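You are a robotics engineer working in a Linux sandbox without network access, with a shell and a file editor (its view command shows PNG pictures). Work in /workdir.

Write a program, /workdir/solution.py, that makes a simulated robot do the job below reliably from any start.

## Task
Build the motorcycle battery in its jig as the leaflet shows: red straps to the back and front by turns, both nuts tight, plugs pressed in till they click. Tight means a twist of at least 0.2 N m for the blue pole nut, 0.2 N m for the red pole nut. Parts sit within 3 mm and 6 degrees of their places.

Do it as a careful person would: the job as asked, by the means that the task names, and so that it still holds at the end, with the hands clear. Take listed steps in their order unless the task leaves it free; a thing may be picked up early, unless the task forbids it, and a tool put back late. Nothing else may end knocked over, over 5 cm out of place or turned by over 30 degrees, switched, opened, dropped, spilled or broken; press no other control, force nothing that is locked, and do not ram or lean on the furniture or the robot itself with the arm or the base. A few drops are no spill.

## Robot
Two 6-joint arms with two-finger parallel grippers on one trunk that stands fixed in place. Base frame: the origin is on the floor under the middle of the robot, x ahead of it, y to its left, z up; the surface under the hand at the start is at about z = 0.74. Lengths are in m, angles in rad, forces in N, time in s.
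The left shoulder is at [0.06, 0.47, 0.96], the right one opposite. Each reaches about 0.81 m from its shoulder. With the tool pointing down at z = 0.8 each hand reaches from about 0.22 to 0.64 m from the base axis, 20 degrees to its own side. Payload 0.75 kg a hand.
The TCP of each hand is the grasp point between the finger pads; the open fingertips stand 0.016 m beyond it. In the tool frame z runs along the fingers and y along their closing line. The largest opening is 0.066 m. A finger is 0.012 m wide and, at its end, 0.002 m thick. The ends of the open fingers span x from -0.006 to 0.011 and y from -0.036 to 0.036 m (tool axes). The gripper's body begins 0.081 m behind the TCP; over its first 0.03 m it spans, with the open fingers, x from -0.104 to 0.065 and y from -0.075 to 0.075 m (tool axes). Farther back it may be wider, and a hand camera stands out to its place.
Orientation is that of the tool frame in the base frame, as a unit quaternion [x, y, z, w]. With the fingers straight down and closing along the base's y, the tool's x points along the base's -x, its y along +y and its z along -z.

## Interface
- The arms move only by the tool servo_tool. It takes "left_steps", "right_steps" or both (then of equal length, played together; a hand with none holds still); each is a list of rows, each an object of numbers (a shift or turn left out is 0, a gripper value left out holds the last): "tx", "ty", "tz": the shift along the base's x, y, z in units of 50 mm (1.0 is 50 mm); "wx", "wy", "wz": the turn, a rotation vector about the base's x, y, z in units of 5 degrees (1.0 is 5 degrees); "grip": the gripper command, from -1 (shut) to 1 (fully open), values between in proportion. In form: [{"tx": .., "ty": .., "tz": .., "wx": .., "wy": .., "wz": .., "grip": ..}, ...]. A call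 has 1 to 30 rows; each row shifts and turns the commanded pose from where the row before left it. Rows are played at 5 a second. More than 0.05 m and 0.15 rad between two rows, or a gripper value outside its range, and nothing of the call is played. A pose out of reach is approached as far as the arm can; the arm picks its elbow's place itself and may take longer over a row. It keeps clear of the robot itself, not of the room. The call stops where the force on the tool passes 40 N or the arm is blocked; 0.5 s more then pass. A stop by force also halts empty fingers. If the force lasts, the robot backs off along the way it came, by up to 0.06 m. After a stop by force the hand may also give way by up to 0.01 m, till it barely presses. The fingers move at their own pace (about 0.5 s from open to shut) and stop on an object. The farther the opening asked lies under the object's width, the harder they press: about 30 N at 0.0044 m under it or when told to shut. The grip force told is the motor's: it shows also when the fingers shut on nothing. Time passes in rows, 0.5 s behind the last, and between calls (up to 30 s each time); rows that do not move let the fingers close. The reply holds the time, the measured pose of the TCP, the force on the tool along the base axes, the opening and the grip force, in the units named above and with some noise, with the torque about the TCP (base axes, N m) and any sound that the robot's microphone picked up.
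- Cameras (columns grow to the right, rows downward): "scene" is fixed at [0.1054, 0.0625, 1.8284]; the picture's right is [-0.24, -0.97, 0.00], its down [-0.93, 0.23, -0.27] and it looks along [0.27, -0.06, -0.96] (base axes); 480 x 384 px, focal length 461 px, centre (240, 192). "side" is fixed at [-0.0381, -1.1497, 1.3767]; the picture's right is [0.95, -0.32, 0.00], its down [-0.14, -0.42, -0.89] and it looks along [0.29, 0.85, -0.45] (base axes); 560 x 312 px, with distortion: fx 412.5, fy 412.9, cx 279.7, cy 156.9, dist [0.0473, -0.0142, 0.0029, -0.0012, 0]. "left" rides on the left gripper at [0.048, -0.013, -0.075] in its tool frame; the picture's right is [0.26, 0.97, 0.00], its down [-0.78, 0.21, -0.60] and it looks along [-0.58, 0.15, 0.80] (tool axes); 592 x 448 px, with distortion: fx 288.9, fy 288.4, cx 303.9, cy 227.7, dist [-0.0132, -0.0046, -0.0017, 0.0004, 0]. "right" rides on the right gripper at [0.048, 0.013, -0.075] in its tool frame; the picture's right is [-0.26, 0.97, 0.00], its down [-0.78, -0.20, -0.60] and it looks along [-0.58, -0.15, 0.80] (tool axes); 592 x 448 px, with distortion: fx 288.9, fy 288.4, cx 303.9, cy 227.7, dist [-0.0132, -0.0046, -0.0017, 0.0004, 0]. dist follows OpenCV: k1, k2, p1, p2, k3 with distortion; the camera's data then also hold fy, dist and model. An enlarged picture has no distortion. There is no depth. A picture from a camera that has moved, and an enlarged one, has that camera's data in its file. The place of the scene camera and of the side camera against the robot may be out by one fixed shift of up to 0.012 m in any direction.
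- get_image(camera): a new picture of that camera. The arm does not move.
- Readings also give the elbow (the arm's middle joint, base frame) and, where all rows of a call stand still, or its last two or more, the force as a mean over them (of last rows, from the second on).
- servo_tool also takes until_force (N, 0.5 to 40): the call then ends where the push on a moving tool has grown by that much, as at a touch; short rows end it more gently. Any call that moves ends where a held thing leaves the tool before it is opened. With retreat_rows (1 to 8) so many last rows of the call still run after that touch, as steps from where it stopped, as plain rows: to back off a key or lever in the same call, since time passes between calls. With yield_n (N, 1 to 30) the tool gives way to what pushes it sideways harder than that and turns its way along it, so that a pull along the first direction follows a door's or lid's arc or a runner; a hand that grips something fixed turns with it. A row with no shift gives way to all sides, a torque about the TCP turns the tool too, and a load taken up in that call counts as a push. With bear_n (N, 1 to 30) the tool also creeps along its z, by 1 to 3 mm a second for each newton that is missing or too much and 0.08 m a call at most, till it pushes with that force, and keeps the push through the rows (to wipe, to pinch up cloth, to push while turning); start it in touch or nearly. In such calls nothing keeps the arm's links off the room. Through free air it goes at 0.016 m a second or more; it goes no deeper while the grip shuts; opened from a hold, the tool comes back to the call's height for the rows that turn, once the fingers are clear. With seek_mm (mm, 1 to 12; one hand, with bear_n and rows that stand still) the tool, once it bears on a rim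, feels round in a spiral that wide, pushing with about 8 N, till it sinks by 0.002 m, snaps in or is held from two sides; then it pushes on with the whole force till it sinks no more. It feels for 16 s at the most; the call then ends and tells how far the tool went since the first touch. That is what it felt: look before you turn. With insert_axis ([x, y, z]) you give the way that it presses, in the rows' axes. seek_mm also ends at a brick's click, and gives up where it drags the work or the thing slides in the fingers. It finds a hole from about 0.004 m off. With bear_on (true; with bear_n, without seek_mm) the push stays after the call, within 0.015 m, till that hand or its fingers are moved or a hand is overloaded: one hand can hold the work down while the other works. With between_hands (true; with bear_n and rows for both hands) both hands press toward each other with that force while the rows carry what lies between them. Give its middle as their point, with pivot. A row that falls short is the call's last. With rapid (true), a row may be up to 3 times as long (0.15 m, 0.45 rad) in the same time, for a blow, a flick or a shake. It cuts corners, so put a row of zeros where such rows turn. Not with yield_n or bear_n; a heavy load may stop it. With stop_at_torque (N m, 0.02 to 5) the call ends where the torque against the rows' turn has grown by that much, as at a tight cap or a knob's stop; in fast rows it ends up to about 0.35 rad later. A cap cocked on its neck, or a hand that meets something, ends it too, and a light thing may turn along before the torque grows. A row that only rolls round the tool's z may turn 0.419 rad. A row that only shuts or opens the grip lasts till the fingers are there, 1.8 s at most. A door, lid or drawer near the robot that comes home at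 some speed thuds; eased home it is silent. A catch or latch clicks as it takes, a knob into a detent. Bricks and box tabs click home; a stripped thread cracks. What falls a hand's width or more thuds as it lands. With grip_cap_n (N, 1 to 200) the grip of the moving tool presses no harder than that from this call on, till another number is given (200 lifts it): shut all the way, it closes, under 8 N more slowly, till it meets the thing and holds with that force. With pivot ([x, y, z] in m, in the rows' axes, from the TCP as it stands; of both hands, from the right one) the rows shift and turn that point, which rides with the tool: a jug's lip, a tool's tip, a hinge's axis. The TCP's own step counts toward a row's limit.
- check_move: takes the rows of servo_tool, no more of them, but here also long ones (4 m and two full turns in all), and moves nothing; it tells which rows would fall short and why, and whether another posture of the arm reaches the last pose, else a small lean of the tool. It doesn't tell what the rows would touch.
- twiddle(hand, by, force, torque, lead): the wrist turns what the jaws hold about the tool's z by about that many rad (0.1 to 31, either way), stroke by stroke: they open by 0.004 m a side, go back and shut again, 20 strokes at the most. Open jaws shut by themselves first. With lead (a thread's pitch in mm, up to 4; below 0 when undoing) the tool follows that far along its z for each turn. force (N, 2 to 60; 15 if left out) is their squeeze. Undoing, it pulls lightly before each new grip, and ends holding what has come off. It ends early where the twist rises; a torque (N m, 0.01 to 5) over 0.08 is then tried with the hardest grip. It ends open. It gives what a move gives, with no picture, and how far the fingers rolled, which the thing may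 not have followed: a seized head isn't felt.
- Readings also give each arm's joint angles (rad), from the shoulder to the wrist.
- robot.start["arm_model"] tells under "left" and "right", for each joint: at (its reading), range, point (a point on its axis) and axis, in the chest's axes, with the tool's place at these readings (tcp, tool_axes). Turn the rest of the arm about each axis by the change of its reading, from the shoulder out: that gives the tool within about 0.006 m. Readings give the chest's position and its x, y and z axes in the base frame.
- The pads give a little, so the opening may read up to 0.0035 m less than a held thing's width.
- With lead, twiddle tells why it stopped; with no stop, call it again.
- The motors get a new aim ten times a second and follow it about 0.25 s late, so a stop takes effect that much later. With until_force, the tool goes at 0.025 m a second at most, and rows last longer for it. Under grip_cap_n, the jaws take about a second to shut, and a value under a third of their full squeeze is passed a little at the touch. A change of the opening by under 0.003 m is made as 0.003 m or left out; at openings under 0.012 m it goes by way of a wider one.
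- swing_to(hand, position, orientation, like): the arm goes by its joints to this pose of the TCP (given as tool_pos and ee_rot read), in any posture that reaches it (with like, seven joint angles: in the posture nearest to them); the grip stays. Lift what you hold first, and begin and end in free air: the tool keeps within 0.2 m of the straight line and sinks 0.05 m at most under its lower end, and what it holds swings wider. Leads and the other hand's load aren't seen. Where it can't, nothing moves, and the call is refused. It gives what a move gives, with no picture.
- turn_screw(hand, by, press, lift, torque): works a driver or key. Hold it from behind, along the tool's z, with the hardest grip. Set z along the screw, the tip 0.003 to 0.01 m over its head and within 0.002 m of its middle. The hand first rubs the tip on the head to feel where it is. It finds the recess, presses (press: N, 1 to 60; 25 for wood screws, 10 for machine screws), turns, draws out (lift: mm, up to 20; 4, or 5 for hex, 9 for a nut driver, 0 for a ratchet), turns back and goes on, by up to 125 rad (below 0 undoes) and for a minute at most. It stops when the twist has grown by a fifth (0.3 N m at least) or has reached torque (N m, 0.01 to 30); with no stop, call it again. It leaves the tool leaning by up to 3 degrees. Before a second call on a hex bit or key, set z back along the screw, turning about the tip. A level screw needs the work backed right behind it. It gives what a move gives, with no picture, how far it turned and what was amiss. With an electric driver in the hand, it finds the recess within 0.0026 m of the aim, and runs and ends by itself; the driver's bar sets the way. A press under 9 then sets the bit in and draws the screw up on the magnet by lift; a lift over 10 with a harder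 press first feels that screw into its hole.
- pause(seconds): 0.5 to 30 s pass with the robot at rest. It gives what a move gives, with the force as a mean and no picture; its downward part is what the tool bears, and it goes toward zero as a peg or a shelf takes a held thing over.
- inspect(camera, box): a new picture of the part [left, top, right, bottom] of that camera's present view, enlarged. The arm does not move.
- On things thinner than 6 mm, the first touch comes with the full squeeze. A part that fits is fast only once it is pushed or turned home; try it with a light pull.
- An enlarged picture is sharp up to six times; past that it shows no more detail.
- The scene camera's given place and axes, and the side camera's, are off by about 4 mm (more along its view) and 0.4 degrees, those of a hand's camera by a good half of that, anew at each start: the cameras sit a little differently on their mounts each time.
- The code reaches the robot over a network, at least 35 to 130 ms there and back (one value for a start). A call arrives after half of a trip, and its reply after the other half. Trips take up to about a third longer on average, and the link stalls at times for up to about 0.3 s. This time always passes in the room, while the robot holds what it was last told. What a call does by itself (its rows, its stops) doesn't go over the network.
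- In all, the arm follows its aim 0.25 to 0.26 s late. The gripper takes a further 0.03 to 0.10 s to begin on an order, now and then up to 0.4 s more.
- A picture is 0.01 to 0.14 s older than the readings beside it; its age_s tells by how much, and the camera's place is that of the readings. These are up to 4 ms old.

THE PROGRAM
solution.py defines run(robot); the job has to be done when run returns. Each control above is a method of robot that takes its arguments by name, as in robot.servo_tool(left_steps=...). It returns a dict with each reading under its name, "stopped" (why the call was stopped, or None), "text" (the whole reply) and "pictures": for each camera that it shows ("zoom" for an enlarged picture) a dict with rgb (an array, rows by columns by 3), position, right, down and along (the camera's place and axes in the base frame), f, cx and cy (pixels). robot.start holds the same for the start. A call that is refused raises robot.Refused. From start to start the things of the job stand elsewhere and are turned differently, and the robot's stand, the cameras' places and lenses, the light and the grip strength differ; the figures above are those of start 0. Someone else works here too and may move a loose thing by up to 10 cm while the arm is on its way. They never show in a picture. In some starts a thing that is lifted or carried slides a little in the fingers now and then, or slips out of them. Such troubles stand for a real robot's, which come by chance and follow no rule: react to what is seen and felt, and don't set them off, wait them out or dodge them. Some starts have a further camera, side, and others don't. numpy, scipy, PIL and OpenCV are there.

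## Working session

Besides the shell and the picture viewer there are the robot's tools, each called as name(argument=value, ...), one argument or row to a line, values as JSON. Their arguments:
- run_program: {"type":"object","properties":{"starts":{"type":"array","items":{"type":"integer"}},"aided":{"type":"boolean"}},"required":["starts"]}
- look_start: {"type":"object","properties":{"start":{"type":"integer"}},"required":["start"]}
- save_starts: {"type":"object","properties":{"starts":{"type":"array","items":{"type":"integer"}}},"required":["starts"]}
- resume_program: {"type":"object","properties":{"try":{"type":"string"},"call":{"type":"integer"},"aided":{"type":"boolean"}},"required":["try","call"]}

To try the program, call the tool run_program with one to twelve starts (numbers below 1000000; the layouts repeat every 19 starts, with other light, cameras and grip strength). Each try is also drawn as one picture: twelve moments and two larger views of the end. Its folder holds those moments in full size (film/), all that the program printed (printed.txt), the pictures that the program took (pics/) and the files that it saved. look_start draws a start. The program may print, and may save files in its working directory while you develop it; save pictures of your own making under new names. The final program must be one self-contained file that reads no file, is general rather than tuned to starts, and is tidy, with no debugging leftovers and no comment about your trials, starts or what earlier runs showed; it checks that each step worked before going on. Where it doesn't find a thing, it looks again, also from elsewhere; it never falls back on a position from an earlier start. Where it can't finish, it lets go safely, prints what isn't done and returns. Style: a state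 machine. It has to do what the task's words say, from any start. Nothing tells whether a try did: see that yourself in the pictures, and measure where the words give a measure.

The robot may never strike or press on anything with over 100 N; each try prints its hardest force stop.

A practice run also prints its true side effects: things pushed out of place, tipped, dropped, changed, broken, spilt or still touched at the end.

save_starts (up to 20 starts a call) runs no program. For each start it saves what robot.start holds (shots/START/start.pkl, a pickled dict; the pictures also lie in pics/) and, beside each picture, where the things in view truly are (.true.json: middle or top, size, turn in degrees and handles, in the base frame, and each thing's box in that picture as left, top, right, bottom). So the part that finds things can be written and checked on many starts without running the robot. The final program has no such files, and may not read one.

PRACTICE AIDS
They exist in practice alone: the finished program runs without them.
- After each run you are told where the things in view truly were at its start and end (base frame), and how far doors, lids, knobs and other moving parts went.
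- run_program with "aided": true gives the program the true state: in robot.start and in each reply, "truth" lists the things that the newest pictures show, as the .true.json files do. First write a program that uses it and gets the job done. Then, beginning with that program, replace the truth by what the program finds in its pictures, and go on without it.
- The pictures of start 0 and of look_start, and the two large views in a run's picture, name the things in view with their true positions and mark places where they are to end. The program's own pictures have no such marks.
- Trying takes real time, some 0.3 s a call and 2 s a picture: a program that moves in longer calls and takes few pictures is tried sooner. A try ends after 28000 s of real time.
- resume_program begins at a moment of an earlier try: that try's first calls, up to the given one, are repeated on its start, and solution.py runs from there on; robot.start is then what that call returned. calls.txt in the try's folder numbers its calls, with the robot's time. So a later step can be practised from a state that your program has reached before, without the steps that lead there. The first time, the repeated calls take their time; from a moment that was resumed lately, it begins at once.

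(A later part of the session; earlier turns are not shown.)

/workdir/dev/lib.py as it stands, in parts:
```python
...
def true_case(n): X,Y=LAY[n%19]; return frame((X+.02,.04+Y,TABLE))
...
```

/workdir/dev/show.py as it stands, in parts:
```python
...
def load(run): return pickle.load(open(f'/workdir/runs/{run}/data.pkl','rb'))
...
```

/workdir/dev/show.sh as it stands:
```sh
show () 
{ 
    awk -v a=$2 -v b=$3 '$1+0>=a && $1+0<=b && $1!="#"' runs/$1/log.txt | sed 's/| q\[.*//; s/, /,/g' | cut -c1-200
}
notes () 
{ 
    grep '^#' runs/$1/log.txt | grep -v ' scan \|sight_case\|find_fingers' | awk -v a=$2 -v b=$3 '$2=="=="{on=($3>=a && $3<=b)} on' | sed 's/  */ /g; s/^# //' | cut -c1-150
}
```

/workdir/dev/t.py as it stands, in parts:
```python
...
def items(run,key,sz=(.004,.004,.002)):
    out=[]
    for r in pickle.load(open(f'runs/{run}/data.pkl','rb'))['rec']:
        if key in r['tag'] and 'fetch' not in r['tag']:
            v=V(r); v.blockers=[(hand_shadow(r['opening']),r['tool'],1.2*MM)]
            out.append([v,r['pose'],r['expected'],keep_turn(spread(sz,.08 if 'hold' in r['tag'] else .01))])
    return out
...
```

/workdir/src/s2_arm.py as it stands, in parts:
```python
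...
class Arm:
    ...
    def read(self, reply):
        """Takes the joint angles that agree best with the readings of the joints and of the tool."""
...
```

```bash
cd /workdir; . dev/show.sh; grep '^#' runs/027_start1/log.txt | awk '$2=="=="{on=($3>=249)} on' | grep 'cover\|==\|move' | sed 's/  */ /g; s/^# //' | cut -c1-150 | head -60; show 027_start1 268 277; cat runs/027_start1/printed.txt | tail -12
```

```text
== 249 CHOOSE cover 473s
move left lean 25 cost 2.9 True [ 0.4465 -0.0903 0.7406] [0.4159 0.1433 0.8408]
== 249 PICK cover 475s
134 locate cover 0.05 -47 [ 1.6 -1.4 5.5 -0. -0. -0.1] true [0.504, -0.101, 0.758] tilt 0 off [-56. 9. 6.]
135 locate cover 0.04 -50 [ -4.3 -10.6 0.3 -0.1 0. -0.3] true [0.504, -0.101, 0.758] tilt 0 off [-62. 0. 1.]
== 254 SURVEY cover 481s
136 scan cover 0.64 97 [-2.6 -1.6 -0.3 -0.1 -0.1 0. ] true [0.504, -0.101, 0.758] tilt 0 off [ 5. -0. -0.]
== 259 CHOOSE cover 514s
move right lean 0 cost 4.0 False [ 0.5095 -0.1011 0.7398] [0.332 0.012 0.74 ]
== 259 PICK cover 548s
138 locate cover 0.89 92 [ 2.1 3.2 0.3 0.2 0.3 -0.1] true [0.504, -0.101, 0.758] tilt 0 off [8. 3. 0.]
139 locate cover 0.89 92 [ 2.2 3.2 0.2 0.2 0.3 -0.1] true [0.504, -0.101, 0.758] tilt 0 off [8. 3. 0.]
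== 268 SET_DOWN cover 567s
140 inspect_hold cover 0.68 52 [-0. 0. -0.2 0.4 -0.1 0. ] true [0.325, 0.009, 0.801] tilt 1 off [8. 2. 0.]
== 277 CHOOSE cover 580s
move left lean 0 cost 0.0 True [0.3326 0.0148 0.74 ] [0.4159 0.1433 0.8408]
== 277 PICK cover 581s
141 locate cover 0.35 9 [-5. -1. 2.4 0.7 0. -1. ] true [0.323, 0.01, 0.762] tilt 6 off [ 5. 4. -2.]
142 locate cover 0.33 5 [-4.9 -1.1 1.8 0.5 -0. -1. ] true [0.323, 0.01, 0.762] tilt 6 off [ 5. 4. -2.]
== 283 SURVEY cover 589s
144 scan cover 0.46 45 [-1.1 -1.8 0.7 0.1 0. 0.2] true [0.323, 0.01, 0.762] tilt 6 off [ 5. -1. -3.]
== 290 CHOOSE cover 622s
move left lean 0 cost 0.0 True [0.3282 0.0092 0.7407] [0.4159 0.1433 0.8408]
== 290 PICK cover 622s
146 locate cover 0.32 4 [-0.7 4.6 2. 0.7 0.3 -1. ] true [0.323, 0.01, 0.762] tilt 6 off [ 5. 4. -1.]
147 locate cover 0.32 3 [-0.5 4.5 1.4 0.5 0.2 -0.9] true [0.323, 0.01, 0.762] tilt 6 off [ 5. 3. -2.]
== 295 SURVEY cover 628s
149 scan cover 0.23 -18 [-1.4 -1.8 1.2 -0. 0.1 -0.1] true [0.323, 0.01, 0.762] tilt 6 off [ 8. 3. -3.]
151 scan cover 0.42 34 [-1.4 -2.2 0.4 0.2 0.1 0.2] true [0.323, 0.01, 0.762] tilt 6 off [ 4. -0. -3.]
153 scan cover 0.41 32 [-1.8 -2.5 0.5 0.2 0.1 0.2] true [0.323, 0.01, 0.762] tilt 6 off [ 3. -1. -3.]
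155 scan cover 0.39 14 [-3.3 1.7 -0.2 0.1 -0.1 0.5] true [0.323, 0.01, 0.762] tilt 6 off [ 2. 2. -4.]
160 scan cover 0.26 -12 [-2.2 -3.9 0.7 0.1 -0.1 -1.2] true [0.323, 0.01, 0.762] tilt 6 off [ 7. -2. -3.]
164 scan cover 0.21 -22 [-0.6 -1.3 0. 0.1 -0.1 -2.4] true [0.323, 0.01, 0.762] tilt 6 off [ 6. -3. -4.]
174 scan cover 0.19 -27 [-0.4 -0.7 -0. 0.1 -0.1 -1.5] true [0.323, 0.01, 0.762] tilt 6 off [ 7. -3. -4.]
missing {'cover': 1}
== 351 CHOOSE cover 851s
== 351 SURVEY cover 851s
181 scan cover 0.23 -19 [-0.7 -1.4 1. 0.1 0.2 0.1] true [0.323, 0.01, 0.762] tilt 6 off [ 8. 4. -3.]
184 scan cover 0.42 19 [-2.2 1.9 -0.4 0.1 -0.1 0.2] true [0.323, 0.01, 0.762] tilt 6 off [ 4. 4. -4.]
188 scan cover 0.25 -13 [-1.5 -2.6 0.6 0.2 0. -0.7] true [0.323, 0.01, 0.762] tilt 6 off [ 7. 0. -3.]
195 scan cover 0.41 32 [-2.1 1.4 -0.1 0.1 -0.1 0.6] true [0.323, 0.01, 0.762] tilt 6 off [ 6. 4. -4.]
200 scan cover 0.39 23 [-0.6 0.4 -0.2 0.2 0. 0.5] true [0.323, 0.01, 0.762] tilt 6 off [ 7. -1. -4.]
missing {'cover': 1}
== 402 CHOOSE cover 1072s
== 402 SURVEY cover 1072s
206 scan cover 0.53 61 [-3. 2.1 0.2 0.1 -0.1 -0.2] true [0.323, 0.01, 0.762] tilt 6 off [ 2. 5. -4.]
== 406 CHOOSE cover 1106s
== 406 FINISH cover 1106s
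268 606 r  5x[3.2,3.9,50.3,1.3,-1.1,0.2] | [479.5,-106.5,810.1] F[0.6,0.5,-2.5] T0.0 o25.2 |  
269 608 r  7x[-5.8,-4.1,138.8,-0.8,1.2,0.5] | [478.8,-105.7,965.8] F[-3.9,-3.3,-1.3] T-0.03 o25.2 |  
270 610 r  9x[-171.3,103.1,3.7,0.1,-3.0,40.4] | [308.2,-1.1,959.0] F[2.4,5.3,-0.1] T0.01 o25.2 |  
271 612 r  8x[4.4,-0.6,-149.9,-0.7,0.2,-1.1] | [311.3,-3.4,825.0] F[0.4,1.0,-0.3] T-0.01 o25.2 |  
273 614 r  7x[-1.6,4.0,-32.7,-0.6,0.3,-0.0] | [310.2,-4.0,788.5] F[0.5,-2.2,0.1] T-0.01 o25.2 |  
274 615 r  2x[2.1,5.0,14.6,1.5,-0.8,0.1] | [311.1,-1.6,790.8] F[0.8,1.6,-2.1] T0.03 o25.2 |  
275 617 r until_f=4 10x[-3.2,-5.0,-30.0,-1.5,1.0,-0.1] | [311.2,0.6,789.5] F[-0.2,-0.2,0.3] T-0.01 o25.2 | stopped in row 3: force 
276 618 r  g-0.03 | [310.2,-1.2,789.5] F[0.0,-1.9,0.7] T0.03 o32.2 |  
277 620 r  5x[-0.3,-0.0,43.1,0.3,-0.1,0.2] | [308.9,-3.3,820.6] F[0.1,0.2,-2.6] T-0.02 o32.2 |  
254 cover: the part is not where it was
283 cover: the part is not where it was
295 cover: the part is not where it was
351 cover: no such part is in sight
402 cover: no such part is in sight
Not done: cover, seal on the minus post, seal on the plus post, bush on the minus post, bush on the plus post, blue nut on the minus post, red nut on the plus post, plug in cell 6, plug in cell 5, plug in cell 4, plug in cell 3, plug in cell 2, plug in cell 1
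{'FIND_FIXTURES': 1, 'CALIBRATE': 1, 'SURVEY': 6, 'CHOOSE': 13, 'PICK': 10, 'FIT': 6, 'CHECK': 6, 'SET_DOWN': 1, 'FINISH': 1} 1108 s
```

```bash
cd /workdir; . dev/show.sh; notes 027_start8 0 200 | tail -42; show 027_start8 138 162; cat runs/027_start8/printed.txt | cut -c1-200 | tail -12
```

```text
== 0 FIND_FIXTURES minus end group in cell 1 0s
001 find_case 0.64 185 [232.8 367.3 -0. 0. -0. 24. ] 
002 find_case 0.66 199 [-1.1 0.5 -0.2 0. -0. 0. ] 
003 find_leaflet 0.94 69 [ 54.4 311.5 -0.7 0. 0.1 19.2] 
== 5 CALIBRATE minus end group in cell 1 6s
left 9 rms [0.85 0.48 0.34 1.07 2.13 0.95] [ 52.7 -12.9 -79.9]
right 9 rms [0.84 0.31 0.67 1.67 3.43 1.62] [ 49.5 11.4 -77.8]
== 59 SURVEY minus end group in cell 1 70s
missing {}
== 136 CHOOSE minus end group in cell 1 339s
move left lean 20 cost 1.5 True [0.5397 0.3898 0.7452] [0.5617 0.1852 0.7503]
== 136 PICK minus end group in cell 1 340s
148 locate minus end group 0.64 52 [ 2.6 -0.6 -0.3 -0.1 0. -0.3] true [0.54, 0.402, 0.816] tilt 0 off [ 2. -13. -1.]
149 locate minus end group 0.64 52 [ 2.5 -0.7 -0.2 -0.2 0. -0.3] true [0.54, 0.402, 0.816] tilt 0 off [ 2. -13. -1.]
reach_down True [-1.2 -1. -3.6]
== 146 FIT minus end group in cell 1 348s
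150 inspect_hold minus end group 0.58 59 [-0.8 0.4 -5.1 0.4 0.8 -0. ] true [0.562, 0.2, 0.925] tilt 2 off [ 2. -13. -1.]
151 register 0.71 51 [ 0.1 -0.3 -0.4 0. -0. 0. ] 
tap [-0.2 -0. 83.5] aim [0. 0.] entry 97.0
raised Lost()
== 155 RECOVER minus end group in cell 1 364s
SETBACK the part slipped from the fingers
== 155 SURVEY minus end group in cell 1 364s
raised Lost()
missing {'minus end group': 1}
== 157 RECOVER minus end group in cell 1 372s
SETBACK the hand did not get there
== 157 CHOOSE minus end group in cell 1 372s
SETBACK no such part is in sight
== 157 SURVEY minus end group in cell 1 372s
missing {'minus end group': 1}
138 336 l  21x[298.8,-66.5,-67.7,-4.5,-65.6,-134.5] | [534.7,401.2,934.5] F[-2.8,0.5,0.2] T0.01 o62.0 |  
139 337 l  4x[0.1,1.9,-35.3,-0.5,0.2,-0.4] | [539.3,402.5,902.2] F[0.1,-0.1,1.7] T-0.03 o62.0 |  
141 339 l  4x[0.6,0.2,-22.3,-0.4,0.5,-0.1] | [539.6,403.2,880.0] F[-0.3,-0.7,0.4] T-0.01 o62.0 |  
142 340 l  2x[-0.4,-0.6,-7.8,-0.2,0.2,0.0] | [539.5,402.8,873.7] F[0.4,-0.4,1.3] T0.01 o62.0 |  
143 341 l until_f=6 4x[-0.3,-3.0,-12.0,0.0,0.0,-0.3] | [538.7,400.3,860.1] F[0.2,-0.6,1.0] T0.0 o62.0 |  
144 342 l  2x[0.8,4.0,0.2,0.1,-0.1,0.3] | [538.4,401.7,859.0] F[-0.8,0.8,-0.1] T0.05 o62.0 |  
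145 344 l grip_ca=200 g-1.00 | [538.5,401.9,859.0] F[2.0,-0.1,4.0] T-0.05 o50.8 |  
146 345 l  5x[2.2,-0.2,45.8,-0.0,-1.3,0.0] | [536.2,403.2,885.0] F[0.2,0.5,-4.4] T0.05 o50.8 |  
147 347 l  6x[-6.9,-1.0,149.4,-0.3,0.1,0.1] | [536.9,403.2,1036.2] F[0.4,0.7,-4.0] T0.0 o50.8 |  
148 349 l  9x[22.9,-206.5,-7.5,-0.3,-0.9,0.7] | [557.7,194.2,1041.7] F[-5.3,2.3,-5.3] T0.0 o50.9 |  
149 351 l  4x[2.7,2.6,-51.7,-0.3,0.4,0.2] | [561.2,198.7,972.5] F[6.7,-2.9,-1.8] T-0.05 o50.9 |  
152 352 l  3x[-4.8,-2.9,-4.9,-0.8,-1.6,-0.6] | [557.0,197.6,967.2] F[5.5,-2.0,-1.8] T0.0 o50.9 |  
153 353 l  2x[2.6,2.9,3.9,-0.3,-0.4,0.4] | [558.3,198.2,970.9] F[4.2,-1.8,-2.9] T0.01 o50.9 |  
154 358 l until_f=5 16x[-2.1,-3.4,-38.7,0.7,1.7,-0.5] | [557.2,197.2,952.5] F[1.1,0.9,-1.4] T-0.01 o50.9 |  
155 362 l until_f=6 23x[2.6,2.9,-84.2,0.0,0.0,0.3] | [549.2,193.7,888.8] F[-6.8,3.7,3.0] T0.0 o7.7 | stopped in row 20: the held thing left the tool 
156 364 l  2x[-0.3,0.6,56.4,-0.2,-0.8,0.1] | [549.1,193.6,924.9] F[-0.7,-0.6,-4.0] T0.03 o7.6 |  
157 366 l  13x[-110.4,127.4,88.9,9.7,31.8,73.5] | [507.6,267.1,932.9] F[-1.9,0.4,-1.3] T0.02 o0.0 | stopped in row 7: the held thing left the tool 
158 371 l  14x[-96.1,54.1,94.1,-15.0,24.4,91.2] | [415.7,316.9,1029.1] F[2.4,-1.6,0.6] T0.01 o0.0 |  
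159 372 l  g1.00 | [415.4,316.8,1029.3] F[2.8,0.6,0.8] T-0.02 o66.0 |  
162 378 l  11x[-169.0,114.7,-3.9,33.9,-8.0,-46.1] | [248.4,430.8,1032.9] F[2.0,0.0,0.4] T-0.01 o66.0 |  
155 minus end group in cell 1: the part slipped from the fingers
157 minus end group in cell 1: the hand did not get there
157 minus end group in cell 1: no such part is in sight
220 minus end group in cell 1: no such part is in sight
283 minus end group in cell 1: no such part is in sight
Not done: minus end group in cell 1, plate group in cell 3, plate group in cell 5, plate group in cell 2, plate group in cell 4, plus end group in cell 6, cover, seal on the minus post, seal on the pl
{'FIND_FIXTURES': 1, 'CALIBRATE': 1, 'SURVEY': 5, 'CHOOSE': 5, 'PICK': 1, 'FIT': 1, 'RECOVER': 2, 'FINISH': 1} 830 s
```

```bash
cd /workdir; ls runs/027_start8/ | grep -v '^ck\|^f[0-9]'; ls runs/027_start8/film; ls runs/027_start8/pics | awk -F_ '$1>=150 && $1<=175' | grep png; sed -n '150,160p' runs/027_start8/calls.txt | cut -c1-150
```

```text
calls.txt
data.pkl
film
film.png
log.txt
pics
printed.txt
solution.py
00_0s.png
01_31s.png
02_59s.png
03_107s.png
04_138s.png
05_199s.png
06_262s.png
07_358s.png
08_436s.png
09_613s.png
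10_706s.png
11_791s.png
150_zoom.png
154_left.png
155_zoom.png
159_right.png
160_zoom.png
161_zoom.png
165_left.png
166_scene.png
167_zoom.png
172_zoom.png
150 350.9 s inspect
151 351.1 s inspect
152 352.5 s servo_tool
153 353.4 s servo_tool
154 357.5 s servo_tool
155 362.2 s servo_tool
156 364.3 s servo_tool
157 366.3 s servo_tool
158 371.0 s servo_tool
159 372.1 s servo_tool
160 372.2 s get_image
```

```bash
cd /workdir; ls runs/027_start8/pics | grep png | tail -130 | tr '\n' ' ' | cut -c1-1500; python3 - <<'EOF'
import cv2,numpy as np,glob
P=sorted(glob.glob('/workdir/runs/027_start8/pics/*left.png'))[-28:-12]
T=[cv2.resize(cv2.imread(p),(444,336)) for p in P]
for t,p in zip(T,P): cv2.putText(t,p[-14:],(4,18),0,.6,(0,255,255),2)
cv2.imwrite('/workdir/pics/s.png',np.vstack([np.hstack(T[i:i+4]) for i in range(0,12,4)]))
EOF
```

```text
107_zoom.png 108_zoom.png 109_zoom.png 110_zoom.png 111_zoom.png 112_zoom.png 113_zoom.png 114_zoom.png 116_zoom.png 119_right.png 120_zoom.png 122_zoom.png 123_zoom.png 124_zoom.png 125_zoom.png 126_zoom.png 127_zoom.png 128_zoom.png 129_zoom.png 130_zoom.png 132_zoom.png 133_zoom.png 136_left.png 137_zoom.png 139_zoom.png 140_zoom.png 142_zoom.png 143_zoom.png 144_zoom.png 148_right.png 149_zoom.png 150_zoom.png 154_left.png 155_zoom.png 159_right.png 160_zoom.png 161_zoom.png 165_left.png 166_scene.png 167_zoom.png 172_zoom.png 182_zoom.png 183_zoom.png 193_left.png 194_zoom.png 198_right.png 199_zoom.png 200_zoom.png 203_left.png 207_right.png 208_zoom.png 210_right.png 211_zoom.png 212_zoom.png 216_left.png 219_right.png 220_scene.png 221_zoom.png 222_zoom.png 223_zoom.png 224_zoom.png 228_left.png 229_zoom.png 230_zoom.png 233_left.png 234_zoom.png 235_zoom.png 236_zoom.png 240_right.png 241_zoom.png 242_zoom.png 245_left.png 248_left.png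 251_right.png 254_left.png 255_scene.png 256_zoom.png 257_zoom.png 258_zoom.png 259_zoom.png 261_left.png 264_right.png 265_zoom.png 267_zoom.png 268_zoom.png 271_left.png 272_zoom.png 275_right.png 278_left.png 279_zoom.png 282_left.png 283_zoom.png 284_zoom.png 287_right.png 288_zoom.png 289_scene.png 290_zoom.png 291_zoom.png 292_zoom.png 293_zoom.png 294_zoom.png 296_right.png 299_left.png 302_left.png 303_zoom.png 304_zoom.png 307_right.png 310_left.png 313_right.png 314_zoom.png 315_zoom.png 317_zoom.png 318_zoom.png 321_left.png
```

View /workdir/runs/027_start8/film.png

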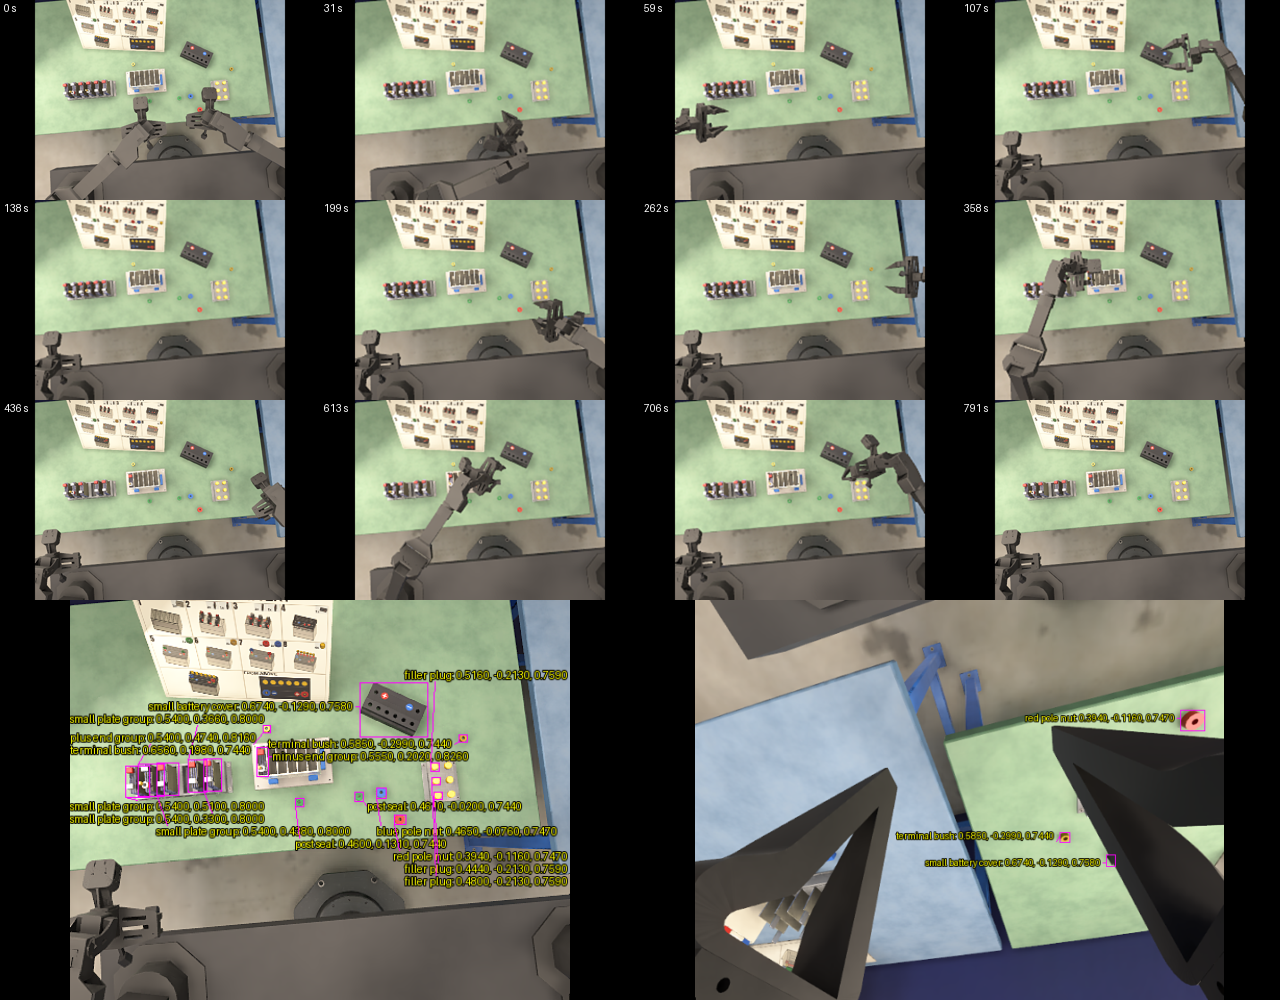

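View /workdir/pics/s.png

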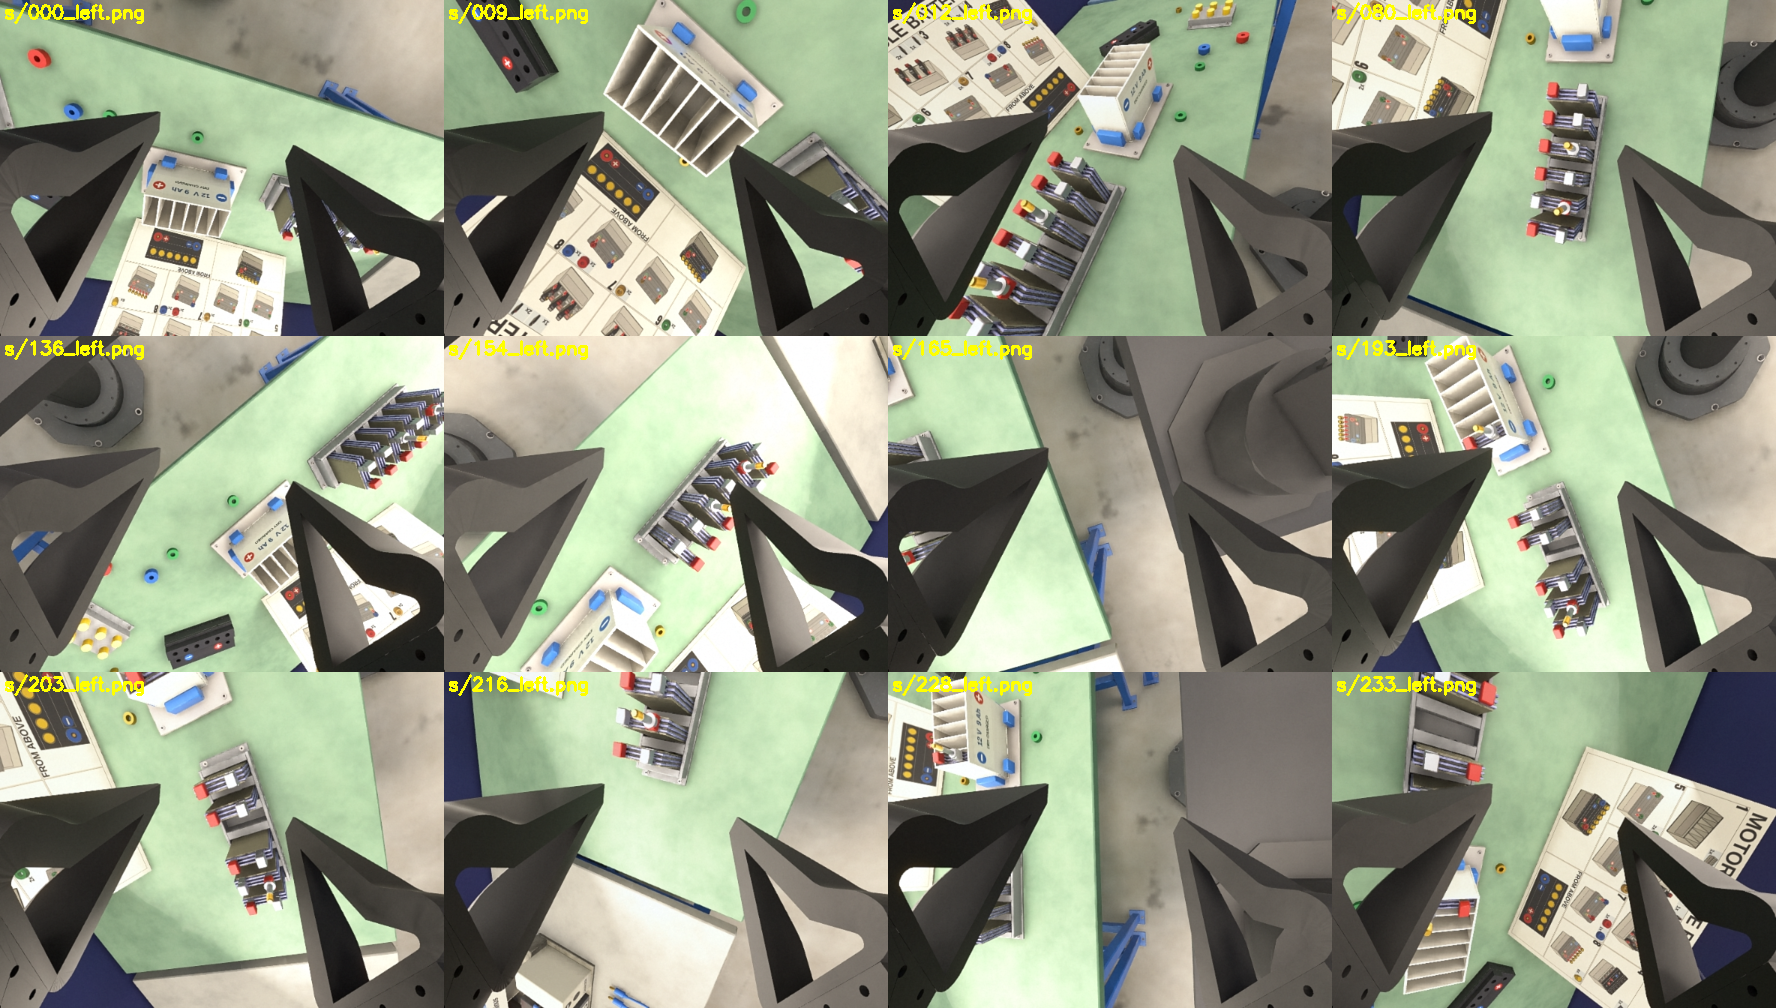

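```bash
cd /workdir; cp -r src src_old2; python3 - <<'EOF'
import json,glob,numpy as np
exec(open('/workdir/dev/lib.py').read())
P={}
for n in range(19):
    seen={}
    for f in glob.glob(f'/workdir/shots/{n}/pics/*.true.json'):
        t=json.load(open(f)); t=t if isinstance(t,list) else t['things']
        for x in t:
            if 'centre' in x: seen[(x['name'],tuple(x['centre']))]=x
    for (name,c),x in seen.items(): P.setdefault(name,[]).append(np.r_[np.array(c)[:2]-true_case(n)[:2,3],c[:2]])
for k,v in P.items(): v=np.array(v); print(k,len(v),v.min(0),v.max(0))
EOF
```

```text
minus end group 19 [-0.02   0.262  0.39   0.202] [-0.02   0.262  0.54   0.452]
small plate group 76 [-0.02  0.19  0.39  0.13] [-0.02  0.37  0.54  0.56]
plus end group 19 [-0.02   0.334  0.39   0.274] [-0.02   0.334  0.54   0.524]
small battery cover 19 [-0.129 -0.408  0.331 -0.309] [ 0.191 -0.078  0.674 -0.018]
post seal 38 [-0.187 -0.48   0.223 -0.44 ] [0.201 0.169 0.628 0.259]
terminal bush 38 [-0.194 -0.488  0.228 -0.448] [0.266 0.097 0.676 0.216]
blue pole nut 19 [-0.172 -0.288  0.238 -0.248] [-0.018 -0.156  0.465 -0.039]
red pole nut 19 [-0.183 -0.321  0.227 -0.289] [ 0.061 -0.145  0.536  0.004]
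filler plug 57 [-0.152 -0.353  0.294 -0.413] [-0.044 -0.264  0.516 -0.163]
```

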